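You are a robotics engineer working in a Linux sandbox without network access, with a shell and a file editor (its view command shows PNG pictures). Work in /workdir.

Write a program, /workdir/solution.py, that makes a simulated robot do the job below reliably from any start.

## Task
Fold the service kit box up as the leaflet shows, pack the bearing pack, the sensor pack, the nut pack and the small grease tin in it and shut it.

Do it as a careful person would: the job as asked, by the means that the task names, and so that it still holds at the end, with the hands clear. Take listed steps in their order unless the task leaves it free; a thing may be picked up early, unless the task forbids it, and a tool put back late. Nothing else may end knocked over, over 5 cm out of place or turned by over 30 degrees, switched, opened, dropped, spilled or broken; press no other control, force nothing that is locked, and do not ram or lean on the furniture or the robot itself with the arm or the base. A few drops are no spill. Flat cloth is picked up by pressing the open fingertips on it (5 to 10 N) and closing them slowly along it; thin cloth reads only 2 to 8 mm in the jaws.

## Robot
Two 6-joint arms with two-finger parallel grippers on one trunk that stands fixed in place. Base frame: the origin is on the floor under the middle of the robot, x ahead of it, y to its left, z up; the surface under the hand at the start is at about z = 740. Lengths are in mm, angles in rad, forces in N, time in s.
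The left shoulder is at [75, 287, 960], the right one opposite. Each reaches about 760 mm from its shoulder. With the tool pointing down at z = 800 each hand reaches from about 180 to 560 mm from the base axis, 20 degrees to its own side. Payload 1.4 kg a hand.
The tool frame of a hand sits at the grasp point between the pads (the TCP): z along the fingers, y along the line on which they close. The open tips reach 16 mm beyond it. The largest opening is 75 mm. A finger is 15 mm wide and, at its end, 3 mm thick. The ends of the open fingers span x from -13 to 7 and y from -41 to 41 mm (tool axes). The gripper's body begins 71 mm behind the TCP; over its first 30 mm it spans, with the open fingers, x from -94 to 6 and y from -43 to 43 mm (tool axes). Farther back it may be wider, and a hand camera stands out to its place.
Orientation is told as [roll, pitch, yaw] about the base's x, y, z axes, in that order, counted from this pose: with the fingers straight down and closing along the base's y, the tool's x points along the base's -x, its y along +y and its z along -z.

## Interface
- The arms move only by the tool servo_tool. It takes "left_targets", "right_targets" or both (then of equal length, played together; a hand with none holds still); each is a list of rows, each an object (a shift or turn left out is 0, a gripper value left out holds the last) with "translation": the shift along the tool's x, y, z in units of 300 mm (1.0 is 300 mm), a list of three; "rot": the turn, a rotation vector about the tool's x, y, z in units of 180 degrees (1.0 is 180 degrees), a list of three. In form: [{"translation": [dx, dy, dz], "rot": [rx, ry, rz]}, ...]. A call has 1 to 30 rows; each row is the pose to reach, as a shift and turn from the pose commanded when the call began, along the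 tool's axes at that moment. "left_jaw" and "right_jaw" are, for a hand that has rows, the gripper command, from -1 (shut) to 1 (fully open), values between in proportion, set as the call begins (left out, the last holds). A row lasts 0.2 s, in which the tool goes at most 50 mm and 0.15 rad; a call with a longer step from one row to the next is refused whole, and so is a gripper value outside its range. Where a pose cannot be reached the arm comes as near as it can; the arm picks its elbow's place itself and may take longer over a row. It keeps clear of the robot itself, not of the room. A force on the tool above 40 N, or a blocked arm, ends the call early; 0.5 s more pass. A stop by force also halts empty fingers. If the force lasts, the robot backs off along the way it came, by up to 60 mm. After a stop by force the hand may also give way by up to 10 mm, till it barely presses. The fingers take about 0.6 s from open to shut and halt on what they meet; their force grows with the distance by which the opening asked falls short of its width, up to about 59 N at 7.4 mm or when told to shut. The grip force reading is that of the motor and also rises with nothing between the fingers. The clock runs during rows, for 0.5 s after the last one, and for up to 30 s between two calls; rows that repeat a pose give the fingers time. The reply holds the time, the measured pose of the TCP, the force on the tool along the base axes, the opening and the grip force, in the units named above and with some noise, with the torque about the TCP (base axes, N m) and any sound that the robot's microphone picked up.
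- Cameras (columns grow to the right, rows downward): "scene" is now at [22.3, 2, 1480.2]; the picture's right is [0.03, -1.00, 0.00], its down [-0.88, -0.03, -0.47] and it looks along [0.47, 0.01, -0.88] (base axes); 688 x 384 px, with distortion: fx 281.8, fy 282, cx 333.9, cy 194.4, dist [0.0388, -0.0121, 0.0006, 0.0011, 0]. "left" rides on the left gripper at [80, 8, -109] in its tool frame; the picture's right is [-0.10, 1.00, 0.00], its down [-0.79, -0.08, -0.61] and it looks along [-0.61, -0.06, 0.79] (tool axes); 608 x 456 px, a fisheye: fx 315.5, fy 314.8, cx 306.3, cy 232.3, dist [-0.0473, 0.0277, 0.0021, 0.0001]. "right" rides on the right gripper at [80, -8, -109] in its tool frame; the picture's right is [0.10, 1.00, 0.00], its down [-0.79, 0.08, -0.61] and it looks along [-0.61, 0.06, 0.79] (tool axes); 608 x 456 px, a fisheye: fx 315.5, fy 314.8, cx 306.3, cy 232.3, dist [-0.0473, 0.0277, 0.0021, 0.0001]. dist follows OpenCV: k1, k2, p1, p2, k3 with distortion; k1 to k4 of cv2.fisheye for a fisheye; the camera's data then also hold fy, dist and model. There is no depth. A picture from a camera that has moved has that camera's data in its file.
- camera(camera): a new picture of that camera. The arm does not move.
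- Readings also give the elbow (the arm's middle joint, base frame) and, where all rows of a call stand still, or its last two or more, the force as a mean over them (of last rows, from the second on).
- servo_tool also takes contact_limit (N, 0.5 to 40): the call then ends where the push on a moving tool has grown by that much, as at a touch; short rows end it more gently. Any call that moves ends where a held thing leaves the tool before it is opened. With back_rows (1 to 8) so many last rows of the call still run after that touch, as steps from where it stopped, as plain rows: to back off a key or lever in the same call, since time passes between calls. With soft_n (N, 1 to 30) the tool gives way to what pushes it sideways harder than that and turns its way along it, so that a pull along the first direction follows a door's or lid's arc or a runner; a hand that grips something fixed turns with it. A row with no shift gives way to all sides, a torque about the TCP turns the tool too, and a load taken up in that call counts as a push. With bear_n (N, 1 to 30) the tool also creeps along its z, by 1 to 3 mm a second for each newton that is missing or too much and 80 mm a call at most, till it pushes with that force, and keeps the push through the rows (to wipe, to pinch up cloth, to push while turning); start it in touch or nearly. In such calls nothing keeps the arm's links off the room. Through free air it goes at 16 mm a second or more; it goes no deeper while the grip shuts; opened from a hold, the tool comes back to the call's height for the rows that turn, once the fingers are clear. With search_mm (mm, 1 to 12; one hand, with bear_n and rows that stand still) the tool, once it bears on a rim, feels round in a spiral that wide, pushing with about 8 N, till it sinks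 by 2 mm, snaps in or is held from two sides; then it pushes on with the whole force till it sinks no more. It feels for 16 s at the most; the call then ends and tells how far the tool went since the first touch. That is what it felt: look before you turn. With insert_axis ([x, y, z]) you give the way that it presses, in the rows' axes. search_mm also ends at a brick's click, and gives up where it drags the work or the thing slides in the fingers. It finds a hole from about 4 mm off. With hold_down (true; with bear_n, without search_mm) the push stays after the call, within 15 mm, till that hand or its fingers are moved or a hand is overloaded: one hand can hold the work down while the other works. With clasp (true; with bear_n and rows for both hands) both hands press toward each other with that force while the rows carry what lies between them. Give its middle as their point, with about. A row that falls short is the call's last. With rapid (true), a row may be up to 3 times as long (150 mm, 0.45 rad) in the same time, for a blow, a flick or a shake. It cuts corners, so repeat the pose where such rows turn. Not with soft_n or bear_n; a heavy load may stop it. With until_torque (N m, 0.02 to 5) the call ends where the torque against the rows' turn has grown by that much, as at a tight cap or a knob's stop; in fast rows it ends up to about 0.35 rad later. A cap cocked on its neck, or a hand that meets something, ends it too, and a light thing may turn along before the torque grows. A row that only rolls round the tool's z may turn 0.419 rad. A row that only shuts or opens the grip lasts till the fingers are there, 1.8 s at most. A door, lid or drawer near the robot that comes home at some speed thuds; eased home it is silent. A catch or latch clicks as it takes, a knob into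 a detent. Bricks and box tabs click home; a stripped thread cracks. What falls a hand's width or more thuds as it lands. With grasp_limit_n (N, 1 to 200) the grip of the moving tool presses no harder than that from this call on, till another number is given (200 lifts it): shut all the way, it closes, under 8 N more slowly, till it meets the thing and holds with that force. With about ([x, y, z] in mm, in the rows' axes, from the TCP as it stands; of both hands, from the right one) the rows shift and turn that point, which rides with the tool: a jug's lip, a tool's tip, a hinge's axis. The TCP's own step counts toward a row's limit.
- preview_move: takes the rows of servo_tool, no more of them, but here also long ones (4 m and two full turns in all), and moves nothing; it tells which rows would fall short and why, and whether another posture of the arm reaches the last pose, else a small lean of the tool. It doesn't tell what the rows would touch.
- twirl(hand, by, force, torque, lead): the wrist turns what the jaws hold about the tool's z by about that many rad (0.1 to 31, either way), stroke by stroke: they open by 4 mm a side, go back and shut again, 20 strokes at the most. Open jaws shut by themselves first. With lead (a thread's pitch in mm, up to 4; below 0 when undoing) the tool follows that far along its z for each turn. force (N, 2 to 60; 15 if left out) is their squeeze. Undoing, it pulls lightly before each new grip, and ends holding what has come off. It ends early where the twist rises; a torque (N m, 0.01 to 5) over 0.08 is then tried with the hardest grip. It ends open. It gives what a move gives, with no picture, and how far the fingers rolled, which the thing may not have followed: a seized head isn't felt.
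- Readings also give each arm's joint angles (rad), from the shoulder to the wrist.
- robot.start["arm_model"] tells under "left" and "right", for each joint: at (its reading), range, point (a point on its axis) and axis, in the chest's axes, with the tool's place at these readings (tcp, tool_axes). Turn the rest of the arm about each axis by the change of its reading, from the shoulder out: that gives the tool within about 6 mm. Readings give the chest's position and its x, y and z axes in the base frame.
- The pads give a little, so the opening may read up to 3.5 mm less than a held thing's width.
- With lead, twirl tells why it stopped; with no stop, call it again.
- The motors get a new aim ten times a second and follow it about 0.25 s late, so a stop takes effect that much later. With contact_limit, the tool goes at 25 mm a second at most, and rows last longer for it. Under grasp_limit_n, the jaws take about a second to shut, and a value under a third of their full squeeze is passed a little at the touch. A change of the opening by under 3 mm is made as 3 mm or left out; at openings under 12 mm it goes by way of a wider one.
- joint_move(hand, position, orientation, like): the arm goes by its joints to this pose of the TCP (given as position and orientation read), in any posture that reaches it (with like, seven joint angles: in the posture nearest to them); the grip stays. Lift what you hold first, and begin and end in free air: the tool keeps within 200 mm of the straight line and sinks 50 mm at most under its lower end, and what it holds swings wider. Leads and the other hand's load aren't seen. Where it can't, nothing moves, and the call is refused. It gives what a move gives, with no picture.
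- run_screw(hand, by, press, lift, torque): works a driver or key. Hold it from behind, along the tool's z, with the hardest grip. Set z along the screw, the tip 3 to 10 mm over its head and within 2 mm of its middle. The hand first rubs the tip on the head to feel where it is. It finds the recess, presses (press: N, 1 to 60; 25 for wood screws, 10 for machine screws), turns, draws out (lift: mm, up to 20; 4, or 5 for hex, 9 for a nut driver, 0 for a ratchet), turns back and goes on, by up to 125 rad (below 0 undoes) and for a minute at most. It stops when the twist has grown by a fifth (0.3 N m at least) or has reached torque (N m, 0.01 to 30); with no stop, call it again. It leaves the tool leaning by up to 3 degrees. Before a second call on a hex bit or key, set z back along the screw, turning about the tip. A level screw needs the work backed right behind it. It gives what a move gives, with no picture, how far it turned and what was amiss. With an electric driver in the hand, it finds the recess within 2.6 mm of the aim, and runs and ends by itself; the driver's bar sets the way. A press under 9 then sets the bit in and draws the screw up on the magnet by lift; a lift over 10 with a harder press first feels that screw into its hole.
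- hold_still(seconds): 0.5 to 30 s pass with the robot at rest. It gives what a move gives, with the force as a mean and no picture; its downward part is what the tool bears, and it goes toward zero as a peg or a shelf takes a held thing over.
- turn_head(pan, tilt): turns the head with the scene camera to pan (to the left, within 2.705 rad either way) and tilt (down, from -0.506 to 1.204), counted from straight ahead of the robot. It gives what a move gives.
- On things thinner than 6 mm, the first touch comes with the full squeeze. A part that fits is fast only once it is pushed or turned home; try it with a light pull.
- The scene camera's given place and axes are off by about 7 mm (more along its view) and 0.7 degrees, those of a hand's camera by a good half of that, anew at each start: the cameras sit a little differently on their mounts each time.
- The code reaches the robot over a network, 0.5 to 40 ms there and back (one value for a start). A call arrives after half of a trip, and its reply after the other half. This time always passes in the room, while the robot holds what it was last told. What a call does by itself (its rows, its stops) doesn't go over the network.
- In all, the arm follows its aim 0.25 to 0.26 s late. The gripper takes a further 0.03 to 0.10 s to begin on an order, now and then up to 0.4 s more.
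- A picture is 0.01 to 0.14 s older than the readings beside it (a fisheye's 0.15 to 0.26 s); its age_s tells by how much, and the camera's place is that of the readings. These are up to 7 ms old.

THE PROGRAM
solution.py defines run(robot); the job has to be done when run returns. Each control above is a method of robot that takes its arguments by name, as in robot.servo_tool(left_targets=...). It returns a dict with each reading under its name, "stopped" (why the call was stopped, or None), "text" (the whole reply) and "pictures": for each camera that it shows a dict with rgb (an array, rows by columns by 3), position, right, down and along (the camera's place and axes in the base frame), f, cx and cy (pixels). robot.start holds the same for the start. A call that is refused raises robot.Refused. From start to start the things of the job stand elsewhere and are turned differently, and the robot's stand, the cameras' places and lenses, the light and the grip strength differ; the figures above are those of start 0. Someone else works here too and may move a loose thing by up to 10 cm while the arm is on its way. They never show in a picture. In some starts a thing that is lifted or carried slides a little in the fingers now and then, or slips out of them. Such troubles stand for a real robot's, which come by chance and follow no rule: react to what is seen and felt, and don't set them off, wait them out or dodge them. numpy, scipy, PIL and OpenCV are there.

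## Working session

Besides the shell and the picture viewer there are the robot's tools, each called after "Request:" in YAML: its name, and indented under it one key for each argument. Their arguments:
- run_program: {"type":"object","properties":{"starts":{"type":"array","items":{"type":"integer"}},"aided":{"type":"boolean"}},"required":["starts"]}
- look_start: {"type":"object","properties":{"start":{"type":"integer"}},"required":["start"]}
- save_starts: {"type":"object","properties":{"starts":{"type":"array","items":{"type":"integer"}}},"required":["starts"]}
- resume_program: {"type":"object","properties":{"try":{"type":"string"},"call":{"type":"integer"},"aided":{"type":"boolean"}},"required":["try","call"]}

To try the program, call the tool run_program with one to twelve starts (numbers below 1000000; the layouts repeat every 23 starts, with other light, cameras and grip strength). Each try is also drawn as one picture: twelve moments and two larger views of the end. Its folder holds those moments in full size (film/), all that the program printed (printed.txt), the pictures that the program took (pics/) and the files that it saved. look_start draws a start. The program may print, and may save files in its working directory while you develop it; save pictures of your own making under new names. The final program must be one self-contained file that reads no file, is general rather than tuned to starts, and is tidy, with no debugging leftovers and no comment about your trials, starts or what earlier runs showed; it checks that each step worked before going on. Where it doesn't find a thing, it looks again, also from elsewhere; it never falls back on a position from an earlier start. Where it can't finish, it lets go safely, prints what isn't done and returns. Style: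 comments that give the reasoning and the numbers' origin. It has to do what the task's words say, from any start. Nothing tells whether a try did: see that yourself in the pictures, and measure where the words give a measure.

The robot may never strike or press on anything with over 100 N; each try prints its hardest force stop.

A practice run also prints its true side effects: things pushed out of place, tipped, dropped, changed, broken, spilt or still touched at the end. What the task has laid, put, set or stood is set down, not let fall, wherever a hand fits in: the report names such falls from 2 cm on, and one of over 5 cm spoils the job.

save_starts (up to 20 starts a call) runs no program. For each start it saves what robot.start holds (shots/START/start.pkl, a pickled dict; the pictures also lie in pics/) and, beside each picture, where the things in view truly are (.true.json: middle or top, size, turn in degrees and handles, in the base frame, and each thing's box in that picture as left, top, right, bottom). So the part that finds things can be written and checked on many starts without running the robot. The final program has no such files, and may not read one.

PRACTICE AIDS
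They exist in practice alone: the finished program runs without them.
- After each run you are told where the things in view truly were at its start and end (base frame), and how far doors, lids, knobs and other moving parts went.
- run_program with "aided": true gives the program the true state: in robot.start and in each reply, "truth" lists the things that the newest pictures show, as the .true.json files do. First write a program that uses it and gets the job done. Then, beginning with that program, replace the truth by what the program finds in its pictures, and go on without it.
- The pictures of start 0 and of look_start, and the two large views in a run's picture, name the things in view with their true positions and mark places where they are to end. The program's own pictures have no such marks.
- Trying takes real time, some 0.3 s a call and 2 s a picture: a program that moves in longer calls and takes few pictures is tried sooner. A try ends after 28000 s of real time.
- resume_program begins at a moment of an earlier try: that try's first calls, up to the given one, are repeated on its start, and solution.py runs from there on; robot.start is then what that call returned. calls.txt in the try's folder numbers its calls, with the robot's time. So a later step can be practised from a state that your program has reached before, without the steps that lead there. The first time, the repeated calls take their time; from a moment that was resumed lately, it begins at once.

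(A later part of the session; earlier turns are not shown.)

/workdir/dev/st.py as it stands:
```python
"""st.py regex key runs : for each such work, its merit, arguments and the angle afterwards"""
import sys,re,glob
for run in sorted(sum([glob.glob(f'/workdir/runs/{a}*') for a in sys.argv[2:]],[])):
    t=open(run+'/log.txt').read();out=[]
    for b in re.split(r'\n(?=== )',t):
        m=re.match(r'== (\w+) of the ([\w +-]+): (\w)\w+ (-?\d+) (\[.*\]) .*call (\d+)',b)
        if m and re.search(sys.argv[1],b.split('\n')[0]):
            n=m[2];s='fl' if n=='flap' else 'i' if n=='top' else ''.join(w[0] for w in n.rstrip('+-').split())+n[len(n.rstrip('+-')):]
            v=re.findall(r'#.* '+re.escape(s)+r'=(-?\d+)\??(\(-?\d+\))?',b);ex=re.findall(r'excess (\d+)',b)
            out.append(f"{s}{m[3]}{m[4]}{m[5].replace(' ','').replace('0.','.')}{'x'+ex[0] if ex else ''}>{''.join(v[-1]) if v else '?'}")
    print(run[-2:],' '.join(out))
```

Request:
run_program:
  starts: [50,58,60,61,62,63,64,65,66,67,68,76]
  aided: true

```text
start 50: the program ran to its end; ended at 1685 s after 823 calls; force stops 0; side effects: none; picture: runs/103_start50/film.png
truly, at the start (base frame, mm): service kit box middle [428.0, 188.0, 741.0], turned 13.0 degrees; bearing pack middle [408.0, -57.0, 749.0], turned 118.0 degrees; service kit box inside top [428.0, 190.0, 743.0], turned 13.0 degrees; sensor pack middle [380.0, -208.0, 749.0], turned -178.0 degrees; nut pack middle [541.0, -155.0, 749.0], turned -47.0 degrees; small grease tin middle [259.0, 4.0, 749.0], turned -108.0 degrees; service kit box left side middle [314.0, 162.0, 741.0], turned to 0.0 degrees (shut 90.0, open 0.0); service kit box left front ear middle [337.0, 62.0, 741.0], turned to -0.0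 degrees (shut 90.0, open 0.0); service kit box left back ear middle [292.0, 261.0, 741.0], turned to 0.0 degrees (shut 90.0, open 0.0); service kit box front wall middle [451.0, 88.0, 741.0], turned to -0.0 degrees (shut 90.0, open 0.0); service kit box back wall middle [406.0, 288.0, 741.0], turned to -0.0 degrees (shut 90.0, open 0.0); service kit box wall top middle [457.0, 60.0, 741.0], turned to -0.0 degrees (shut 90.0, open 0.0); service kit box inner wall middle [463.0, 32.0, 741.0], turned to -0.0 degrees (shut 90.0, open 0.0); service kit box left lid wing middle [280.0, 362.0, 741.0], turned to 0.0 degrees (shut 90.0, open 0.0); service kit box lid middle [384.0, 382.0, 741.0], turned to 0.0 degrees (shut 90.0, open 0.0); service kit box right side middle [543.0, 214.0, 741.0], turned to 0.0 degrees (shut 90.0, open 0.0)
truly, at the end (base frame, mm): service kit box middle [403.0, 22.0, 741.0], turned -9.0 degrees; service kit box inside top [403.0, 23.0, 743.0], turned -9.0 degrees; service kit box left back ear middle [352.0, 105.0, 767.0], turned to 89.4 degrees (shut 90.0, open 0.0)
truly, parts that move: service kit box left side turns from 90 (shut) to 0 (open) degrees: 0 at the start, 0 to 146.5 on the way, 89.7 at the end; service kit box left front ear turns from 90 (shut) to 0 (open) degrees: -0 at the start, -23.8 to 149 on the way, 89.6 at the end; service kit box left back ear turns from 90 (shut) to 0 (open) degrees: 0 at the start, -24.1 to 149.6 on the way, 89.4 at the end; service kit box front wall turns from 90 (shut) to 0 (open) degrees: -0 at the start, -0 to 91.7 on the way, 89.6 at the end; service kit box back wall turns from 90 (shut) to 0 (open) degrees: -0 at the start, -1.2 to 90.6 on the way, 87.5 at the end; service kit box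 wall top turns from 90 (shut) to 0 (open) degrees: -0 at the start, -0 to 79.9 on the way, 78.2 at the end; service kit box inner wall turns from 90 (shut) to 0 (open) degrees: -0 at the start, -0 to 120.9 on the way, 100.8 at the end; service kit box left lid wing turns from 90 (shut) to 0 (open) degrees: 0 at the start, 0 to 154.5 on the way, 91.7 at the end
DONE
end call 823 1685s real 2186s cpu 319s

start 58: the program ran to its end; ended at 747 s after 361 calls; force stops 0; side effects: none; picture: runs/103_start58/film.png
truly, at the start (base frame, mm): service kit box middle [426.0, 207.0, 741.0], turned 10.0 degrees; bearing pack middle [314.0, -142.0, 749.0], turned -99.0 degrees; service kit box inside top [426.0, 208.0, 743.0], turned 10.0 degrees; sensor pack middle [428.0, -252.0, 749.0], turned -5.0 degrees; nut pack middle [494.0, -110.0, 749.0], turned 72.0 degrees; small grease tin middle [303.0, -262.0, 749.0], turned 134.0 degrees; service kit box left front ear middle [329.0, 85.0, 741.0], turned to -0.0 degrees (shut 90.0, open 0.0); service kit box left side middle [311.0, 186.0, 741.0], turned to 0.0 degrees (shut 90.0, open 0.0); service kit box front wall middle [444.0, 106.0, 741.0], turned to -0.0 degrees (shut 90.0, open 0.0); service kit box wall top middle [449.0, 77.0, 741.0], turned to -0.0 degrees (shut 90.0, open 0.0); service kit box inner wall middle [454.0, 49.0, 741.0], turned to -0.0 degrees (shut 90.0, open 0.0); service kit box left back ear middle [293.0, 286.0, 741.0], turned to 0.0 degrees (shut 90.0, open 0.0); service kit box back wall middle [408.0, 307.0, 741.0], turned to -0.0 degrees (shut 90.0, open 0.0); service kit box right front ear middle [559.0, 126.0, 741.0], turned to -0.0 degrees (shut 90.0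, open 0.0); service kit box right side middle [541.0, 227.0, 741.0], turned to 0.0 degrees (shut 90.0, open 0.0); service kit box left lid wing middle [285.0, 387.0, 741.0], turned to 0.0 degrees (shut 90.0, open 0.0)
truly, at the end (base frame, mm): service kit box middle [396.0, 19.0, 742.0], turned -10.0 degrees; bearing pack middle [352.0, -198.0, 749.0], turned -90.0 degrees; service kit box inside top [396.0, 20.0, 743.0], turned -10.0 degrees; sensor pack middle [428.0, -252.0, 749.0], turned -5.0 degrees; nut pack middle [506.0, -199.0, 749.0], turned 179.0 degrees; small grease tin middle [303.0, -262.0, 749.0], turned 134.0 degrees; service kit box right front ear middle [448.0, -66.0, 771.0], turned to 86.7 degrees (shut 90.0, open 0.0); service kit box left back ear middle [344.0, 104.0, 769.0], turned to 86.2 degrees (shut 90.0, open 0.0); service kit box front wall middle [379.0, -82.0, 742.0], turned to 0.0 degrees (shut 90.0, open 0.0); service kit box left lid wing middle [325.0, 236.0, 742.0], turned to 0.1 degrees (shut 90.0, open 0.0); service kit box wall top middle [374.0, -111.0, 742.0], turned to 3.4 degrees (shut 90.0, open 0.0); service kit box right side middle [490.0, 3.0, 767.0], turned to 82.2 degrees (shut 90.0, open 0.0); service kit box left front ear middle [320.0, -45.0, 769.0], turned to 86.1 degrees (shut 90.0, open 0.0); service kit box inner wall middle [369.0, -138.0, 748.0], turned to 9.5 degrees (shut 90.0, open 0.0); service kit box back wall middle [413.0, 120.0, 742.0], turned to -0.0 degrees (shut 90.0, open 0.0); service kit box lid middle [429.0, 215.0, 741.0], turned to 0.0 degrees (shut 90.0, open 0.0)
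truly, parts that move: service kit box left front ear turns from 90 (shut) to 0 (open) degrees: -0 at the start, -15.8 to 148.5 on the way, 86.1 at the end; service kit box left side turns from 90 (shut) to 0 (open) degrees: 0 at the start, 0 to 143.5 on the way, 85.5 at the end; service kit box front wall turns from 90 (shut) to 0 (open) degrees: -0 at the start, -0.3 to 0.9 on the way, 0 at the end; service kit box wall top turns from 90 (shut) to 0 (open) degrees: -0 at the start, -0.2 to 16.3 on the way, 3.4 at the end; service kit box inner wall turns from 90 (shut) to 0 (open) degrees: -0 at the start, -0 to 24.8 on the way, 9.5 at the end; service kit box left back ear turns from 90 (shut) to 0 (open) degrees: 0 at the start, -16.1 to 149.1 on the way, 86.2 at the end; service kit box back wall turns from 90 (shut) to 0 (open) degrees: -0 at the start, -1.2 to 0.6 on the way, -0 at the end; service kit box right front ear turns from 90 (shut) to 0 (open) degrees: -0 at the start, -6.6 to 149.8 on the way, 86.7 at the end
FAILED Defeat('the arms have no way to do the pinch of the top') 
end call 361 747s real 852s cpu 154s

start 60: the program ran to its end; ended at 1538 s after 827 calls; force stops 0; side effects: none; picture: runs/103_start60/film.png
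truly, at the start (base frame, mm): service kit box middle [474.0, 154.0, 741.0], turned 19.0 degrees; bearing pack middle [577.0, -271.0, 749.0], turned 104.0 degrees; service kit box inside top [474.0, 156.0, 743.0], turned 19.0 degrees; sensor pack middle [519.0, -126.0, 749.0], turned -30.0 degrees; nut pack middle [617.0, -90.0, 749.0], turned -51.0 degrees; small grease tin middle [349.0, -180.0, 749.0], turned -100.0 degrees; service kit box left side middle [364.0, 116.0, 741.0], turned to 0.0 degrees (shut 90.0, open 0.0); service kit box left back ear middle [331.0, 212.0, 741.0], turned to 0.0 degrees (shut 90.0, open 0.0); service kit box left front ear middle [397.0, 19.0, 741.0], turned to -0.0 degrees (shut 90.0, open 0.0); service kit box back wall middle [441.0, 251.0, 741.0], turned to -0.0 degrees (shut 90.0, open 0.0); service kit box left lid wing middle [308.0, 311.0, 741.0], turned to 0.0 degrees (shut 90.0, open 0.0); service kit box front wall middle [508.0, 57.0, 741.0], turned to -0.0 degrees (shut 90.0, open 0.0); service kit box wall top middle [517.0, 30.0, 741.0], turned to -0.0 degrees (shut 90.0, open 0.0); service kit box lid middle [409.0, 342.0, 741.0], turned to 0.0 degrees (shut 90.0, open 0.0); service kit box inner wall middle [527.0, 3.0, 741.0], turned to -0.0 degrees (shut 90.0, open 0.0); service kit box right side middle [585.0, 192.0, 741.0], turned to 0.0 degrees (shut 90.0, open 0.0)
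truly, at the end (base frame, mm): service kit box middle [399.0, -3.0, 741.0], turned 0.0 degrees; service kit box inside top [399.0, -1.0, 743.0], turned 0.0 degrees
truly, parts that move: service kit box left side turns from 90 (shut) to 0 (open) degrees: 0 at the start, 0 to 144.1 on the way, 89.7 at the end; service kit box left back ear turns from 90 (shut) to 0 (open) degrees: 0 at the start, -17.8 to 149.9 on the way, 89.4 at the end; service kit box left front ear turns from 90 (shut) to 0 (open) degrees: -0 at the start, -17.5 to 149.2 on the way, 89.6 at the end; service kit box back wall turns from 90 (shut) to 0 (open) degrees: -0 at the start, -1.1 to 90.6 on the way, 87.6 at the end; service kit box left lid wing turns from 90 (shut) to 0 (open) degrees: 0 at the start, 0 to 156.2 on the way, 92.5 at the end; service kit box front wall turns from 90 (shut) to 0 (open) degrees: -0 at the start, -0.2 to 90.7 on the way, 89.5 at the end; service kit box wall top turns from 90 (shut) to 0 (open) degrees: -0 at the start, -0.1 to 81.9 on the way, 80.1 at the end; service kit box lid turns from 90 (shut) to 0 (open) degrees: 0 at the start, -8.7 to 92.9 on the way, 92.9 at the end
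DONE
end call 827 1538s real 1702s cpu 110s

start 61: the program ran to its end; ended at 1625 s after 830 calls; force stops 0; side effects: none; picture: runs/103_start61/film.png
truly, at the start (base frame, mm): service kit box middle [555.0, 146.0, 741.0], turned 37.0 degrees; bearing pack middle [614.0, -122.0, 749.0], turned 105.0 degrees; service kit box inside top [554.0, 147.0, 743.0], turned 37.0 degrees; sensor pack middle [524.0, -108.0, 749.0], turned 12.0 degrees; nut pack middle [429.0, -121.0, 749.0], turned 7.0 degrees; small grease tin middle [369.0, -261.0, 749.0], turned -106.0 degrees; service kit box left back ear middle [400.0, 156.0, 741.0], turned to 0.0 degrees (shut 90.0, open 0.0); service kit box left front ear middle [524.0, -7.0, 741.0], turned to -0.0 degrees (shut 90.0, open 0.0); service kit box left lid wing middle [347.0, 243.0, 741.0], turned to 0.0 degrees (shut 90.0, open 0.0); service kit box left side middle [461.0, 75.0, 741.0], turned to 0.0 degrees (shut 90.0, open 0.0); service kit box back wall middle [493.0, 227.0, 741.0], turned to -0.0 degrees (shut 90.0, open 0.0); service kit box lid middle [434.0, 304.0, 741.0], turned to 0.0 degrees (shut 90.0, open 0.0); service kit box wall top middle [634.0, 41.0, 741.0], turned to -0.0 degrees (shut 90.0, open 0.0); service kit box lid flap middle [378.0, 378.0, 741.0], turned to 0.0 degrees (shut 90.0, open 0.0); service kit box inner wall middle [651.0, 19.0, 741.0], turned to -0.0 degrees (shut 90.0, open 0.0); service kit box front wall middle [617.0, 64.0, 741.0], turned to -0.0 degrees (shut 90.0, open 0.0)
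truly, at the end (base frame, mm): service kit box middle [400.0, -35.0, 741.0], turned -9.0 degrees; service kit box inside top [400.0, -33.0, 743.0], turned -9.0 degrees; service kit box wall top middle [388.0, -108.0, 793.0], turned to 79.1 degrees (shut 90.0, open 0.0); service kit box front wall middle [388.0, -111.0, 767.0], turned to 89.6 degrees (shut 90.0, open 0.0); service kit box inner wall middle [389.0, -104.0, 769.0], turned to 100.0 degrees (shut 90.0, open 0.0); service kit box left front ear middle [327.0, -98.0, 767.0], turned to 89.6 degrees (shut 90.0, open 0.0); service kit box lid flap middle [389.0, -100.0, 769.0], turned to 86.5 degrees (shut 90.0, open 0.0)
truly, parts that move: service kit box left back ear turns from 90 (shut) to 0 (open) degrees: 0 at the start, -7.1 to 149.7 on the way, 89.4 at the end; service kit box left front ear turns from 90 (shut) to 0 (open) degrees: -0 at the start, -6.9 to 149.1 on the way, 89.6 at the end; service kit box left lid wing turns from 90 (shut) to 0 (open) degrees: 0 at the start, 0 to 154 on the way, 91.5 at the end; service kit box left side turns from 90 (shut) to 0 (open) degrees: 0 at the start, 0 to 139.5 on the way, 89.6 at the end; service kit box back wall turns from 90 (shut) to 0 (open) degrees: -0 at the start, -1.1 to 90.5 on the way, 87.6 at the end; service kit box lid turns from 90 (shut) to 0 (open) degrees: 0 at the start, -12.9 to 93.2 on the way, 93.2 at the end; service kit box wall top turns from 90 (shut) to 0 (open) degrees: -0 at the start, -0.2 to 80.5 on the way, 79.1 at the end; service kit box lid flap turns from 90 (shut) to 0 (open) degrees: 0 at the start, 0 to 116.4 on the way, 86.5 at the end
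DONE
end call 830 1625s real 1913s cpu 200s

start 62: the program ran to its end; ended at 2178 s after 1071 calls; force stops 0; side effects: none; picture: runs/103_start62/film.png
truly, at the start (base frame, mm): service kit box middle [425.0, 211.0, 741.0], turned -14.0 degrees; bearing pack middle [505.0, -7.0, 749.0], turned -131.0 degrees; service kit box inside top [426.0, 213.0, 743.0], turned -14.0 degrees; sensor pack middle [410.0, -41.0, 749.0], turned 94.0 degrees; nut pack middle [402.0, -110.0, 749.0], turned -57.0 degrees; small grease tin middle [707.0, -70.0, 749.0], turned 0.0 degrees; service kit box left front ear middle [287.0, 139.0, 741.0], turned to -0.0 degrees (shut 90.0, open 0.0); service kit box left side middle [311.0, 239.0, 741.0], turned to -0.0 degrees (shut 90.0, open 0.0); service kit box front wall middle [401.0, 112.0, 741.0], turned to -0.0 degrees (shut 90.0, open 0.0); service kit box wall top middle [395.0, 84.0, 741.0], turned to -0.0 degrees (shut 90.0, open 0.0); service kit box inner wall middle [388.0, 56.0, 741.0], turned to -0.0 degrees (shut 90.0, open 0.0); service kit box left back ear middle [335.0, 337.0, 741.0], turned to 0.0 degrees (shut 90.0, open 0.0); service kit box back wall middle [449.0, 311.0, 741.0], turned to -0.0 degrees (shut 90.0, open 0.0); service kit box right front ear middle [515.0, 84.0, 741.0], turned to -0.0 degrees (shut 90.0, open 0.0); service kit box right side middle [539.0, 184.0, 741.0], turned to 0.0 degrees (shut 90.0, open 0.0); service kit box left lid wing middle [369.0, 433.0, 741.0], turned to 0.0 degrees (shut 90.0, open 0.0)
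truly, at the end (base frame, mm): service kit box middle [408.0, -45.0, 741.0], turned -10.0 degrees; service kit box inside top [408.0, -43.0, 743.0], turned -10.0 degrees; service kit box wall top middle [395.0, -117.0, 793.0], turned to 79.7 degrees (shut 90.0, open 0.0); service kit box front wall middle [394.0, -120.0, 767.0], turned to 89.5 degrees (shut 90.0, open 0.0); service kit box inner wall middle [396.0, -113.0, 769.0], turned to 99.4 degrees (shut 90.0, open 0.0); service kit box left front ear middle [334.0, -106.0, 767.0], turned to 89.6 degrees (shut 90.0, open 0.0); service kit box lid flap middle [396.0, -109.0, 771.0], turned to 87.3 degrees (shut 90.0, open 0.0)
truly, parts that move: service kit box left front ear turns from 90 (shut) to 0 (open) degrees: -0 at the start, -10.1 to 150 on the way, 89.6 at the end; service kit box left side turns from 90 (shut) to 0 (open) degrees: -0 at the start, -0 to 141 on the way, 89.7 at the end; service kit box front wall turns from 90 (shut) to 0 (open) degrees: -0 at the start, -0.1 to 91.8 on the way, 89.5 at the end; service kit box wall top turns from 90 (shut) to 0 (open) degrees: -0 at the start, -0 to 81.6 on the way, 79.7 at the end; service kit box inner wall turns from 90 (shut) to 0 (open) degrees: -0 at the start, -0 to 122.2 on the way, 99.4 at the end; service kit box left back ear turns from 90 (shut) to 0 (open) degrees: 0 at the start, -10.4 to 149.5 on the way, 89.4 at the end; service kit box back wall turns from 90 (shut) to 0 (open) degrees: -0 at the start, -1.2 to 90.6 on the way, 87.5 at the end; service kit box right front ear turns from 90 (shut) to 0 (open) degrees: -0 at the start, -2.6 to 141.2 on the way, 89.6 at the end
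DONE
end call 1071 2178s real 2566s cpu 395s

start 63: the program ran to its end; ended at 1731 s after 915 calls; force stops 1, the hardest at 40 N; side effects: none; picture: runs/103_start63/film.png
truly, at the start (base frame, mm): service kit box middle [366.0, 372.0, 741.0], turned 33.0 degrees; bearing pack middle [405.0, -175.0, 749.0], turned 107.0 degrees; service kit box inside top [365.0, 374.0, 743.0], turned 33.0 degrees; sensor pack middle [287.0, -4.0, 749.0], turned 92.0 degrees; nut pack middle [381.0, 75.0, 749.0], turned 109.0 degrees; small grease tin middle [296.0, -136.0, 749.0], turned 21.0 degrees; service kit box left front ear middle [325.0, 222.0, 741.0], turned to -0.0 degrees (shut 90.0, open 0.0); service kit box left side middle [268.0, 308.0, 741.0], turned to 0.0 degrees (shut 90.0, open 0.0); service kit box front wall middle [422.0, 287.0, 741.0], turned to -0.0 degrees (shut 90.0, open 0.0); service kit box wall top middle [438.0, 263.0, 741.0], turned to -0.0 degrees (shut 90.0, open 0.0); service kit box left back ear middle [212.0, 393.0, 741.0], turned to 0.0 degrees (shut 90.0, open 0.0); service kit box inner wall middle [454.0, 239.0, 741.0], turned to -0.0 degrees (shut 90.0, open 0.0); service kit box back wall middle [309.0, 458.0, 741.0], turned to -0.0 degrees (shut 90.0, open 0.0); service kit box right front ear middle [520.0, 351.0, 741.0], turned to -0.0 degrees (shut 90.0, open 0.0); service kit box right side middle [463.0, 437.0, 741.0], turned to -0.0 degrees (shut 90.0, open 0.0); service kit box left lid wing middle [165.0, 482.0, 741.0], turned to 0.0 degrees (shut 90.0, open 0.0)
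truly, at the end (base frame, mm): service kit box inside top [400.0, 19.0, 743.0], turned 18.0 degrees
truly, parts that move: service kit box left front ear turns from 90 (shut) to 0 (open) degrees: -0 at the start, -6.7 to 149.5 on the way, 89.6 at the end; service kit box left side turns from 90 (shut) to 0 (open) degrees: 0 at the start, 0 to 139.3 on the way, 89.7 at the end; service kit box front wall turns from 90 (shut) to 0 (open) degrees: -0 at the start, -0.2 to 92 on the way, 89.6 at the end; service kit box wall top turns from 90 (shut) to 0 (open) degrees: -0 at the start, -0.1 to 80.4 on the way, 78.9 at the end; service kit box left back ear turns from 90 (shut) to 0 (open) degrees: 0 at the start, -6.7 to 149.5 on the way, 89.4 at the end; service kit box inner wall turns from 90 (shut) to 0 (open) degrees: -0 at the start, -0 to 124.3 on the way, 100.2 at the end; service kit box back wall turns from 90 (shut) to 0 (open) degrees: -0 at the start, -1.1 to 90.6 on the way, 87.6 at the end; service kit box right front ear turns from 90 (shut) to 0 (open) degrees: -0 at the start, -3.3 to 140.7 on the way, 89.6 at the end
DONE
end call 915 1730s real 1959s cpu 176s

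start 64: the program ran to its end; ended at 1767 s after 909 calls; force stops 1, the hardest at 48 N; side effects: none; picture: runs/103_start64/film.png
truly, at the start (base frame, mm): service kit box middle [402.0, 145.0, 741.0], turned -36.0 degrees; bearing pack middle [445.0, -81.0, 749.0], turned 31.0 degrees; service kit box inside top [403.0, 147.0, 743.0], turned -36.0 degrees; sensor pack middle [310.0, -74.0, 749.0], turned -89.0 degrees; nut pack middle [347.0, -147.0, 749.0], turned -134.0 degrees; small grease tin middle [538.0, -173.0, 749.0], turned 74.0 degrees; service kit box left front ear middle [247.0, 130.0, 741.0], turned to -0.0 degrees (shut 90.0, open 0.0); service kit box front wall middle [343.0, 62.0, 741.0], turned to -0.0 degrees (shut 90.0, open 0.0); service kit box wall top middle [326.0, 39.0, 741.0], turned to -0.0 degrees (shut 90.0, open 0.0); service kit box left side middle [307.0, 214.0, 741.0], turned to 0.0 degrees (shut 90.0, open 0.0); service kit box inner wall middle [309.0, 16.0, 741.0], turned to -0.0 degrees (shut 90.0, open 0.0); service kit box right front ear middle [438.0, -6.0, 741.0], turned to -0.0 degrees (shut 90.0, open 0.0); service kit box left back ear middle [366.0, 296.0, 741.0], turned to 0.0 degrees (shut 90.0, open 0.0); service kit box back wall middle [462.0, 228.0, 741.0], turned to -0.0 degrees (shut 90.0, open 0.0); service kit box right side middle [497.0, 77.0, 741.0], turned to 0.0 degrees (shut 90.0, open 0.0); service kit box right back ear middle [556.0, 160.0, 741.0], turned to 0.0 degrees (shut 90.0, open 0.0)
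truly, at the end (base frame, mm): service kit box middle [409.0, 27.0, 741.0], turned 19.0 degrees; bearing pack middle [378.0, -7.0, 752.0], turned -70.0 degrees; service kit box inside top [408.0, 29.0, 743.0], turned 19.0 degrees; service kit box back wall middle [383.0, 101.0, 767.0], turned to 87.5 degrees (shut 90.0, open 0.0)
truly, parts that move: service kit box left front ear turns from 90 (shut) to 0 (open) degrees: -0 at the start, -26.7 to 149.5 on the way, 89.6 at the end; service kit box front wall turns from 90 (shut) to 0 (open) degrees: -0 at the start, -0.6 to 92.3 on the way, 89.6 at the end; service kit box wall top turns from 90 (shut) to 0 (open) degrees: -0 at the start, -0 to 80 on the way, 78.3 at the end; service kit box left side turns from 90 (shut) to 0 (open) degrees: 0 at the start, 0 to 147.5 on the way, 89.6 at the end; service kit box inner wall turns from 90 (shut) to 0 (open) degrees: -0 at the start, -0 to 121.6 on the way, 100.7 at the end; service kit box right front ear turns from 90 (shut) to 0 (open) degrees: -0 at the start, -12.1 to 149.6 on the way, 89.6 at the end; service kit box left back ear turns from 90 (shut) to 0 (open) degrees: 0 at the start, -27.1 to 149.5 on the way, 89.4 at the end; service kit box back wall turns from 90 (shut) to 0 (open) degrees: -0 at the start, -0.7 to 90.5 on the way, 87.5 at the end
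DONE
end call 909 1767s real 2080s cpu 209s

start 65: the program ran to its end; ended at 1732 s after 828 calls; force stops 0; side effects: none; picture: runs/103_start65/film.png
truly, at the start (base frame, mm): service kit box middle [447.0, 259.0, 741.0], turned 3.0 degrees; bearing pack middle [364.0, -80.0, 749.0], turned 26.0 degrees; service kit box inside top [447.0, 261.0, 743.0], turned 3.0 degrees; sensor pack middle [301.0, 28.0, 749.0], turned 9.0 degrees; nut pack middle [527.0, -42.0, 749.0], turned -133.0 degrees; small grease tin middle [389.0, -230.0, 749.0], turned 67.0 degrees; service kit box left front ear middle [335.0, 151.0, 741.0], turned to -0.0 degrees (shut 90.0, open 0.0); service kit box left side middle [330.0, 253.0, 741.0], turned to 0.0 degrees (shut 90.0, open 0.0); service kit box front wall middle [452.0, 157.0, 741.0], turned to -0.0 degrees (shut 90.0, open 0.0); service kit box wall top middle [453.0, 128.0, 741.0], turned to -0.0 degrees (shut 90.0, open 0.0); service kit box inner wall middle [454.0, 99.0, 741.0], turned to -0.0 degrees (shut 90.0, open 0.0); service kit box left back ear middle [325.0, 355.0, 741.0], turned to 0.0 degrees (shut 90.0, open 0.0); service kit box back wall middle [442.0, 361.0, 741.0], turned to -0.0 degrees (shut 90.0, open 0.0); service kit box right front ear middle [568.0, 162.0, 741.0], turned to -0.0 degrees (shut 90.0, open 0.0); service kit box left lid wing middle [331.0, 456.0, 741.0], turned to 0.0 degrees (shut 90.0, open 0.0); service kit box right side middle [564.0, 264.0, 741.0], turned to 0.0 degrees (shut 90.0, open 0.0)
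truly, at the end (base frame, mm): service kit box middle [405.0, -45.0, 741.0], turned -10.0 degrees; service kit box inside top [406.0, -43.0, 743.0], turned -10.0 degrees; service kit box wall top middle [393.0, -117.0, 793.0], turned to 78.7 degrees (shut 90.0, open 0.0); service kit box front wall middle [392.0, -120.0, 767.0], turned to 89.6 degrees (shut 90.0, open 0.0); service kit box inner wall middle [393.0, -113.0, 769.0], turned to 100.3 degrees (shut 90.0, open 0.0); service kit box left front ear middle [331.0, -106.0, 767.0], turned to 89.6 degrees (shut 90.0, open 0.0); service kit box lid flap middle [394.0, -109.0, 769.0], turned to 86.4 degrees (shut 90.0, open 0.0)
truly, parts that move: service kit box left front ear turns from 90 (shut) to 0 (open) degrees: -0 at the start, -8.4 to 148.8 on the way, 89.6 at the end; service kit box left side turns from 90 (shut) to 0 (open) degrees: 0 at the start, 0 to 140.2 on the way, 89.5 at the end; service kit box front wall turns from 90 (shut) to 0 (open) degrees: -0 at the start, -0.1 to 90.6 on the way, 89.6 at the end; service kit box wall top turns from 90 (shut) to 0 (open) degrees: -0 at the start, -0.3 to 80.4 on the way, 78.7 at the end; service kit box inner wall turns from 90 (shut) to 0 (open) degrees: -0 at the start, -0 to 122.7 on the way, 100.3 at the end; service kit box left back ear turns from 90 (shut) to 0 (open) degrees: 0 at the start, -8.6 to 149.6 on the way, 89.4 at the end; service kit box back wall turns from 90 (shut) to 0 (open) degrees: -0 at the start, -1.6 to 90.5 on the way, 87.6 at the end; service kit box right front ear turns from 90 (shut) to 0 (open) degrees: -0 at the start, -2.1 to 142.2 on the way, 89.6 at the end
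DONE
end call 828 1732s real 2146s cpu 296s

start 66: the program ran to its end; ended at 1654 s after 871 calls; force stops 0; side effects: none; picture: runs/103_start66/film.png
truly, at the start (base frame, mm): service kit box middle [485.0, 268.0, 741.0], turned 32.0 degrees; bearing pack middle [404.0, -221.0, 749.0], turned 30.0 degrees; service kit box inside top [484.0, 269.0, 743.0], turned 32.0 degrees; sensor pack middle [617.0, -125.0, 749.0], turned 88.0 degrees; nut pack middle [374.0, 8.0, 749.0], turned 128.0 degrees; small grease tin middle [528.0, -126.0, 749.0], turned 60.0 degrees; service kit box left side middle [385.0, 206.0, 741.0], turned to 0.0 degrees (shut 90.0, open 0.0); service kit box left back ear middle [332.0, 293.0, 741.0], turned to 0.0 degrees (shut 90.0, open 0.0); service kit box left front ear middle [440.0, 119.0, 741.0], turned to -0.0 degrees (shut 90.0, open 0.0); service kit box back wall middle [431.0, 355.0, 741.0], turned to -0.0 degrees (shut 90.0, open 0.0); service kit box left lid wing middle [288.0, 384.0, 741.0], turned to 0.0 degrees (shut 90.0, open 0.0); service kit box front wall middle [539.0, 181.0, 741.0], turned to -0.0 degrees (shut 90.0, open 0.0); service kit box lid middle [380.0, 437.0, 741.0], turned to -0.0 degrees (shut 90.0, open 0.0); service kit box wall top middle [554.0, 157.0, 741.0], turned to -0.0 degrees (shut 90.0, open 0.0); service kit box inner wall middle [569.0, 132.0, 741.0], turned to -0.0 degrees (shut 90.0, open 0.0); service kit box right side middle [584.0, 330.0, 741.0], turned to -0.0 degrees (shut 90.0, open 0.0)
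truly, at the end (base frame, mm): service kit box middle [400.0, -41.0, 741.0], turned -10.0 degrees; service kit box inside top [401.0, -39.0, 743.0], turned -10.0 degrees; service kit box wall top middle [387.0, -113.0, 793.0], turned to 80.9 degrees (shut 90.0, open 0.0); service kit box front wall middle [387.0, -117.0, 767.0], turned to 89.5 degrees (shut 90.0, open 0.0); service kit box inner wall middle [388.0, -110.0, 768.0], turned to 98.2 degrees (shut 90.0, open 0.0); service kit box left front ear middle [326.0, -102.0, 767.0], turned to 89.6 degrees (shut 90.0, open 0.0); service kit box lid flap middle [389.0, -105.0, 773.0], turned to 87.7 degrees (shut 90.0, open 0.0)
truly, parts that move: service kit box left side turns from 90 (shut) to 0 (open) degrees: 0 at the start, 0 to 142.8 on the way, 89.5 at the end; service kit box left back ear turns from 90 (shut) to 0 (open) degrees: 0 at the start, -14.1 to 149.8 on the way, 89.4 at the end; service kit box left front ear turns from 90 (shut) to 0 (open) degrees: -0 at the start, -13.8 to 149.2 on the way, 89.6 at the end; service kit box back wall turns from 90 (shut) to 0 (open) degrees: -0 at the start, -1.2 to 90.5 on the way, 87.5 at the end; service kit box left lid wing turns from 90 (shut) to 0 (open) degrees: 0 at the start, 0 to 160.3 on the way, 95.4 at the end; service kit box front wall turns from 90 (shut) to 0 (open) degrees: -0 at the start, -0.3 to 90.9 on the way, 89.5 at the end; service kit box lid turns from 90 (shut) to 0 (open) degrees: -0 at the start, -11 to 92.2 on the way, 91.9 at the end; service kit box wall top turns from 90 (shut) to 0 (open) degrees: -0 at the start, -0.2 to 82.9 on the way, 80.9 at the end
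DONE
end call 871 1654s real 1821s cpu 127s

start 67: the program ran to its end; ended at 1885 s after 989 calls; force stops 0; side effects: none; picture: runs/103_start67/film.png
truly, at the start (base frame, mm): service kit box middle [475.0, 178.0, 741.0], turned 24.0 degrees; bearing pack middle [467.0, -138.0, 749.0], turned 98.0 degrees; service kit box inside top [474.0, 180.0, 743.0], turned 24.0 degrees; sensor pack middle [393.0, -57.0, 749.0], turned -172.0 degrees; nut pack middle [622.0, -143.0, 749.0], turned -45.0 degrees; small grease tin middle [400.0, -294.0, 749.0], turned -101.0 degrees; service kit box left side middle [368.0, 131.0, 741.0], turned to 0.0 degrees (shut 90.0, open 0.0); service kit box left back ear middle [327.0, 224.0, 741.0], turned to 0.0 degrees (shut 90.0, open 0.0); service kit box left front ear middle [410.0, 37.0, 741.0], turned to -0.0 degrees (shut 90.0, open 0.0); service kit box left lid wing middle [295.0, 320.0, 741.0], turned to 0.0 degrees (shut 90.0, open 0.0); service kit box back wall middle [433.0, 272.0, 741.0], turned to -0.0 degrees (shut 90.0, open 0.0); service kit box front wall middle [517.0, 85.0, 741.0], turned to -0.0 degrees (shut 90.0, open 0.0); service kit box wall top middle [528.0, 59.0, 741.0], turned to -0.0 degrees (shut 90.0, open 0.0); service kit box lid middle [394.0, 360.0, 741.0], turned to -0.0 degrees (shut 90.0, open 0.0); service kit box inner wall middle [540.0, 33.0, 741.0], turned to -0.0 degrees (shut 90.0, open 0.0); service kit box right side middle [582.0, 226.0, 741.0], turned to -0.0 degrees (shut 90.0, open 0.0)
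truly, at the end (base frame, mm): service kit box middle [398.0, -14.0, 741.0], turned 0.0 degrees; service kit box inside top [398.0, -13.0, 743.0], turned 0.0 degrees; service kit box wall top middle [397.0, -88.0, 793.0], turned to 78.2 degrees (shut 90.0, open 0.0); service kit box left front ear middle [335.0, -87.0, 767.0], turned to 89.6 degrees (shut 90.0, open 0.0); service kit box front wall middle [397.0, -91.0, 767.0], turned to 89.6 degrees (shut 90.0, open 0.0); service kit box inner wall middle [397.0, -84.0, 769.0], turned to 100.9 degrees (shut 90.0, open 0.0); service kit box lid flap middle [397.0, -80.0, 771.0], turned to 87.1 degrees (shut 90.0, open 0.0)
truly, parts that move: service kit box left side turns from 90 (shut) to 0 (open) degrees: 0 at the start, 0 to 143.7 on the way, 89.7 at the end; service kit box left back ear turns from 90 (shut) to 0 (open) degrees: 0 at the start, -16.8 to 149.6 on the way, 89.4 at the end; service kit box left front ear turns from 90 (shut) to 0 (open) degrees: -0 at the start, -16.6 to 150.2 on the way, 89.6 at the end; service kit box left lid wing turns from 90 (shut) to 0 (open) degrees: 0 at the start, 0 to 156 on the way, 92 at the end; service kit box back wall turns from 90 (shut) to 0 (open) degrees: -0 at the start, -3.2 to 90.6 on the way, 87.5 at the end; service kit box front wall turns from 90 (shut) to 0 (open) degrees: -0 at the start, -0.3 to 90.6 on the way, 89.6 at the end; service kit box wall top turns from 90 (shut) to 0 (open) degrees: -0 at the start, -0.4 to 80.1 on the way, 78.2 at the end; service kit box lid turns from 90 (shut) to 0 (open) degrees: -0 at the start, -2.6 to 92.7 on the way, 92.7 at the end
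DONE
end call 989 1885s real 2269s cpu 279s

start 68: the program ran to its end; ended at 1794 s after 874 calls; force stops 0; side effects: none; picture: runs/103_start68/film.png
truly, at the start (base frame, mm): service kit box middle [494.0, 104.0, 741.0], turned 33.0 degrees; bearing pack middle [453.0, -120.0, 749.0], turned 98.0 degrees; service kit box inside top [493.0, 105.0, 743.0], turned 33.0 degrees; sensor pack middle [399.0, -337.0, 749.0], turned 35.0 degrees; nut pack middle [404.0, -210.0, 749.0], turned 90.0 degrees; small grease tin middle [276.0, -286.0, 749.0], turned -128.0 degrees; service kit box left back ear middle [341.0, 126.0, 741.0], turned to 0.0 degrees (shut 90.0, open 0.0); service kit box left lid wing middle [295.0, 216.0, 741.0], turned to 0.0 degrees (shut 90.0, open 0.0); service kit box left side middle [396.0, 40.0, 741.0], turned to 0.0 degrees (shut 90.0, open 0.0); service kit box back wall middle [438.0, 190.0, 741.0], turned to -0.0 degrees (shut 90.0, open 0.0); service kit box lid middle [386.0, 271.0, 741.0], turned to 0.0 degrees (shut 90.0, open 0.0); service kit box left front ear middle [452.0, -46.0, 741.0], turned to -0.0 degrees (shut 90.0, open 0.0); service kit box lid flap middle [335.0, 349.0, 741.0], turned to 0.0 degrees (shut 90.0, open 0.0); service kit box front wall middle [550.0, 18.0, 741.0], turned to -0.0 degrees (shut 90.0, open 0.0); service kit box wall top middle [566.0, -6.0, 741.0], turned to -0.0 degrees (shut 90.0, open 0.0); service kit box right back ear middle [537.0, 253.0, 741.0], turned to 0.0 degrees (shut 90.0, open 0.0)
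truly, at the end (base frame, mm): service kit box middle [398.0, -43.0, 741.0], turned -10.0 degrees; service kit box inside top [398.0, -41.0, 743.0], turned -10.0 degrees; service kit box wall top middle [385.0, -115.0, 793.0], turned to 78.4 degrees (shut 90.0, open 0.0); service kit box front wall middle [384.0, -118.0, 767.0], turned to 89.6 degrees (shut 90.0, open 0.0); service kit box inner wall middle [385.0, -111.0, 769.0], turned to 100.7 degrees (shut 90.0, open 0.0); service kit box left front ear middle [323.0, -104.0, 767.0], turned to 89.6 degrees (shut 90.0, open 0.0)
truly, parts that move: service kit box left back ear turns from 90 (shut) to 0 (open) degrees: 0 at the start, -20.9 to 149.8 on the way, 89.4 at the end; service kit box left lid wing turns from 90 (shut) to 0 (open) degrees: 0 at the start, 0 to 163.2 on the way, 96.8 at the end; service kit box left side turns from 90 (shut) to 0 (open) degrees: 0 at the start, 0 to 145.5 on the way, 89.6 at the end; service kit box back wall turns from 90 (shut) to 0 (open) degrees: -0 at the start, -1.8 to 90.6 on the way, 87.7 at the end; service kit box lid turns from 90 (shut) to 0 (open) degrees: 0 at the start, -10.6 to 93.7 on the way, 93.7 at the end; service kit box left front ear turns from 90 (shut) to 0 (open) degrees: -0 at the start, -20.6 to 149.6 on the way, 89.6 at the end; service kit box lid flap turns from 90 (shut) to 0 (open) degrees: 0 at the start, 0 to 112 on the way, 86.1 at the end; service kit box front wall turns from 90 (shut) to 0 (open) degrees: -0 at the start, -0.1 to 91 on the way, 89.6 at the end
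DONE
end call 874 1794s real 2303s cpu 386s

start 76: the program ran to its end; ended at 1676 s after 829 calls; force stops 0; side effects: none; picture: runs/103_start76/film.png
truly, at the start (base frame, mm): service kit box middle [470.0, 299.0, 741.0], turned 151.0 degrees; bearing pack middle [414.0, -43.0, 749.0], turned 100.0 degrees; service kit box inside top [470.0, 298.0, 743.0], turned 151.0 degrees; sensor pack middle [543.0, -199.0, 749.0], turned 92.0 degrees; nut pack middle [719.0, -43.0, 749.0], turned -148.0 degrees; small grease tin middle [559.0, -50.0, 749.0], turned 99.0 degrees; service kit box lid middle [373.0, 126.0, 741.0], turned to -0.0 degrees (shut 90.0, open 0.0); service kit box back wall middle [420.0, 210.0, 741.0], turned to -0.0 degrees (shut 90.0, open 0.0); service kit box right lid wing middle [278.0, 175.0, 741.0], turned to 0.0 degrees (shut 90.0, open 0.0); service kit box right back ear middle [319.0, 268.0, 741.0], turned to 0.0 degrees (shut 90.0, open 0.0); service kit box lid flap middle [327.0, 45.0, 741.0], turned to 0.0 degrees (shut 90.0, open 0.0); service kit box left lid wing middle [464.0, 71.0, 741.0], turned to 0.0 degrees (shut 90.0, open 0.0); service kit box left back ear middle [522.0, 153.0, 741.0], turned to 0.0 degrees (shut 90.0, open 0.0); service kit box right side middle [368.0, 357.0, 741.0], turned to 0.0 degrees (shut 90.0, open 0.0); service kit box left side middle [573.0, 242.0, 741.0], turned to -0.0 degrees (shut 90.0, open 0.0); service kit box front wall middle [521.0, 388.0, 741.0], turned to -0.0 degrees (shut 90.0, open 0.0)
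truly, at the end (base frame, mm): service kit box middle [403.0, -6.0, 741.0], turned -3.0 degrees
truly, parts that move: service kit box lid turns from 90 (shut) to 0 (open) degrees: -0 at the start, -13.8 to 92.1 on the way, 92.1 at the end; service kit box back wall turns from 90 (shut) to 0 (open) degrees: -0 at the start, -1.4 to 90.6 on the way, 87.5 at the end; service kit box right lid wing turns from 90 (shut) to 0 (open) degrees: 0 at the start, 0 to 158 on the way, 94 at the end; service kit box right back ear turns from 90 (shut) to 0 (open) degrees: 0 at the start, -24.8 to 149.3 on the way, 89.4 at the end; service kit box lid flap turns from 90 (shut) to 0 (open) degrees: 0 at the start, 0 to 119 on the way, 87.5 at the end; service kit box left lid wing turns from 90 (shut) to 0 (open) degrees: 0 at the start, 0 to 156.5 on the way, 93.3 at the end; service kit box left back ear turns from 90 (shut) to 0 (open) degrees: 0 at the start, -2.9 to 149.4 on the way, 89.4 at the end; service kit box right side turns from 90 (shut) to 0 (open) degrees: 0 at the start, 0 to 146.7 on the way, 89.6 at the end
DONE
end call 829 1676s real 1997s cpu 229s
```

```bash
cd /workdir; python3 dev/sm.py 103 | cut -c1-420; python3 dev/st.py "pinch of the top" 103; python3 dev/st.py "pinch of the top" 100 | tr '\n' ' '; grep -n " i=" runs/103_start58/log.txt | cut -c1-140
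```

```text
103_start50 Ps+ Ps+ Ps- Ss- Ss+ Tbe- Pt Tbe+ cbe csm D Tfe- D Tfe+ Sf Riw Pfl Pw+ Pw- Pw- Sw+ D Sw- Lb Bfl cnu cbe csm <it is not held> LOST csm cse SHUTl | DONE
103_start58 Ps- Ps- Ss- Ps+ cbe cnu D Ss+ Pt Pt Pt Tfe- Tbe+ D Tbe- Tfe+ | FAILED Defeat('the arms have no way to do the pinch of the t
103_start60 Ps- Ps- Ss- Ps+ cse D Ps+ Ss+ Pt Pt Tfe- Tbe+ D Tbe- Tfe+ Sf Riw Pfl Pw+ Sw+ D Pw- Sw- Lb Bfl cnu cbe <it is not held> LOST cbe csm cse SHUTl | DONE
103_start61 Ps- Ss- Ss- cnu cse D Ps+ Ss+ Pt Tfe- Pt Tbe+ D Tbe- Tfe+ Sf Riw Pfl Pw+ Pw- Sw- Sw+ Lb Bfl cnu cbe csm D cse SHUTl | DONE
103_start62 Ps+ Ss+ Ps- <STOP > <the hand was stopped> Ps- Ss- <STOP > Pt Tbe- Tbe+ cnu cse cbe D Tfe- D Tfe+ Sf Riw Pfl Pw+ Pw- Pw- Sw- Sw- Sw- Sw- Sw- Sw- Sw+ Lb Bfl cnu cbe <it is not held> cbe cbe rsm csm D cse SHUTl | DONE
103_start63 Ps+ <STOP 40 N> <the hand was stopped> Ps+ Ss+ Ps- Ps- Ss- Pt Tbe+ cbe csm cse cnu D Tfe- D Tbe- Tfe+ Sf Riw Pfl Pw- Pw- Sw- D Pw+ Sw+ Lb LOST Bfl LOST cnu cbe csm cse SHUTl <STOP > <e left hand is held up> SHUTl LOST <s not folded as it was> SHUTl LOST | DONE
103_start64 Ps+ Ss+ Ps- Ps- Ss- Tbe- Pt Pt cnu cse LOST cbe D Pt Tfe- Tbe+ D Tfe+ Sf Riw Pfl Pw- Pw- D Sw- D Pw+ <STOP 48 N> <the hand was stopped> Pw+ Sw+ Lb Bfl cnu cbe csm cse SHUTl | DONE
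103_start65 Ps+ Ps+ Ps- Ps- Ss- Ss+ Pt Pt Tbe- Tbe+ cbe cnu cse D Tfe- D Tfe+ Sf Riw Pfl Pw+ Pw- Sw- Sw+ Lb Bfl cnu cbe csm D cse SHUTl | DONE
103_start66 Ps- Ss- Ss- csm cnu <it is not held> cnu D Ps+ Ss+ Pt Tfe- Tbe+ D Tbe- Tfe+ Sf Riw Pfl Pw+ Sw+ D Pw- Pw- Sw- D Lb Bfl cnu cbe csm cse D cse SHUTl | DONE
103_start67 Ps- Ps- Ss- cbe cse D Ps+ Ss+ Pt Tfe- Tbe+ D Tbe- Tfe+ Sf D Riw Pfl Pw+ Pw- Sw+ Sw- Sw- Sw- Sw- Sw- Pfl Lb Bfl cnu cnu cbe csm cse SHUTl | DONE
103_start68 Ps- Ss- cbe D Ps+ Ss+ Pt Pt Tfe- Tbe+ D Tbe- D Pt D Tfe+ Sf Riw Pfl Pw+ Pw- Pw- Sw- D Sw+ Lb D Bfl cnu cbe csm D cse SHUTl | DONE
103_start76 Ps- Ps- Ps+ Ps+ Ss+ Ss- Pt Tfe+ Tbe+ csm cbe D Tfe- Tbe- Sf D Riw Pfl Pw+ Sw+ D Pw- Sw- Lb Bfl rnu rnu rnu cnu cnu cbe csm cse SHUTl | DONE
50 il24[0,-1,-15,38]x1>17(14)
58 ir27[-57,-1,0,28]>13(5) ir21[-57,-1,0,23]x0>14(6) ir26[-57,-1,0,28]x2>18(10)
60 ir28[-57,-1,0,28]>14(8) ir25[-57,-1,0,33]>20(18)
61 ir25[-57,-1,0,28]>17(7) ir15[0,-1,-15,38]>29(19)
62 il34[-57,-1,0,38]>23(18)
63 il34[-57,-1,0,38]>21(19)
64 il12[0,-1,0,28]x0>14(7) il9[0,-1,0,28]x2>17(12) ir25[-57,-1,0,33]x1>26(22)
65 il33[-57,-1,0,38]>12(15) il34[-57,-1,0,38]>45(30)
66 ir23[0,-1,-15,38]x4>25(16)
67 ir37[-57,-1,0,38]>24(20)
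68 ir24[-57,-1,0,28]x1>16(6) ir24[-57,-1,0,28]x2>19(12) ir14[0,-1,-15,38]x1>27(26)
76 il35[57,1,0,38]>24(15)
46 ir37[-60,-1,0,38]>14(18) 47 il14[-60,-1,0,38]>24(15) 48 ir29[-60,-1,0,33]x0>16(11) ir12[0,-1,-15,33]>22(23) 49 ir24[-60,-1,0,28]>12(6) ir19[0,-1,-15,33]>23(17) 51 ir33[-60,-1,0,33]>16(10) ir22[0,-1,-15,38]x1>35(26) 52 ir27[-60,-1,0,28]x1>20(8) ir20[0,-1,-15,38]x0>29(22) 53 il34[60,1,0,38]x0>24(17) 54 ir37[-60,-1,0,38]>19(17) 55 ir24[-60,-1,0,28]x1>17(8) ir15[0,-1,-15,38]x0>33(22) 56 ir22[0,-1,-15,38]x2>16(16) 57 ir28[-60,-1,0,28]x1>19(6) ir13[0,-1,-15,38]x2>33(19) 59 ir19[0,-1,-15,33]x1>11(6) ir17[0,-1,-15,33]x2>26(18) 36:held 406s call 205 t=16 i=18 | r [ -58.6 -118.6    4.2] want [ -57.  -122.5    1.4] F [-1.3 -2.6 28. ] w 59.4 8.0
37:  #31 r 411s 57/66 d[ 1.2 -1.7 -0.9] e[6 -0 0] i=14?(5)
38:  #32 s 411s 105/107 e[8 0 -0] i=13(5)
41:  #33 r 417s 113/132 d[-1.4  1.6 -0. ] e[8 -0 -0] i=12(5)
43:held 447s call 226 t=16 i=20 | r [ -57.3 -123.1    3.6] want [ -57.  -122.5    1.1] F [-1.4 -3.3 21.4] w 56.8 9.6
44:  #34 r 451s 50/50 d[ 2.2 -0.5  0.2] e[6 -1 0] i=15?(6)
45:  #35 s 451s 108/108 e[7 -0 -0] i=14(6)
48:  #36 r 461s 111/130 d[-1.5  0.7  0.3] e[8 -0 -0] i=13(6)
50:held 492s call 248 t=16 i=25 s-=82 | r [ -57.3 -123.     3.5] want [ -57.  -122.5    0.9] F [-1.  -1.7 20.7] w 54.5 7.3
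51:  #37 r 496s 41/42 d[ 0.8 -1.2 -0.2] e[6 -1 0] i=21?(10)
52:  #38 s 496s 111/113 e[8 -0 -0] i=18(10)
55:  #39 l 504s 105/107 d[-0.8  0.1  0.5] e[8 -0 -0] i=17(10)
57:  #41 l 551s 99/100 d[-0.3 -0.7 -0.2] e[9 0 -0] i=17(10) fe-=89?(86)
58:  #42 r 551s 87/96 d[ 0.6  0.8 -0.3] e[9 -0 -0] i=17(10) fe-=88?(86)
59:  #43 s 551s 88/88 e[8 -0 -0] i=17(10) fe-=87(86)
62:  #44 r 557s 141/146 d[-0.3 -0.1  1. ] e[8 -0 -0] i=17(10)
63:  #45 l 566s 58/60 d[0.9 0.8 0.2] e[8 -1 -0] i=17(10)
64:held 591s call 288 i=10 be+=150 s-=85 | l [70.2 32.6 26.5] want [70.8 30.2 27. ] F [-0.3  1.  -0.2] w 2.0 52.0
65:  #46 r 600s 132/137 d[-0.1  0.6  0.2] e[8 -1 -0] i=17(10) be+=86?(88)
66:  #47 l 600s 105/108 d[ 0.7 -0.3  0.2] e[8 -1 -0] i=17(10) be+=86(88)
69:  #48 l 613s 61/62 d[ 0.4 -0.3 -0.1] e[8 -1 -0] i=16(10)
70:  #49 l 631s 83/85 d[ 0.6  3.3 -0.4] e[8 -1 1] i=16(10)
73:  #50 r 646s 125/134 d[ 3.3 -0.7  0.1] e[6 0 1] i=16(10)
74:  #51 l 659s 77/81 d[-3.  -0.1 -0.3] e[7 -0 1] i=16(10)
75:held 686s call 330 i=10 s-=89 be-=149 | l [-69.1  37.9  23.6] want [-70.6  36.3  23.4] F [ 0.7  0.4 -0.1] w 2.0 51.8
76:  #52 r 695s 123/133 d[-1.5  1.4 -0.1] e[8 -2 1] i=16(10) be-=92?(86)
```

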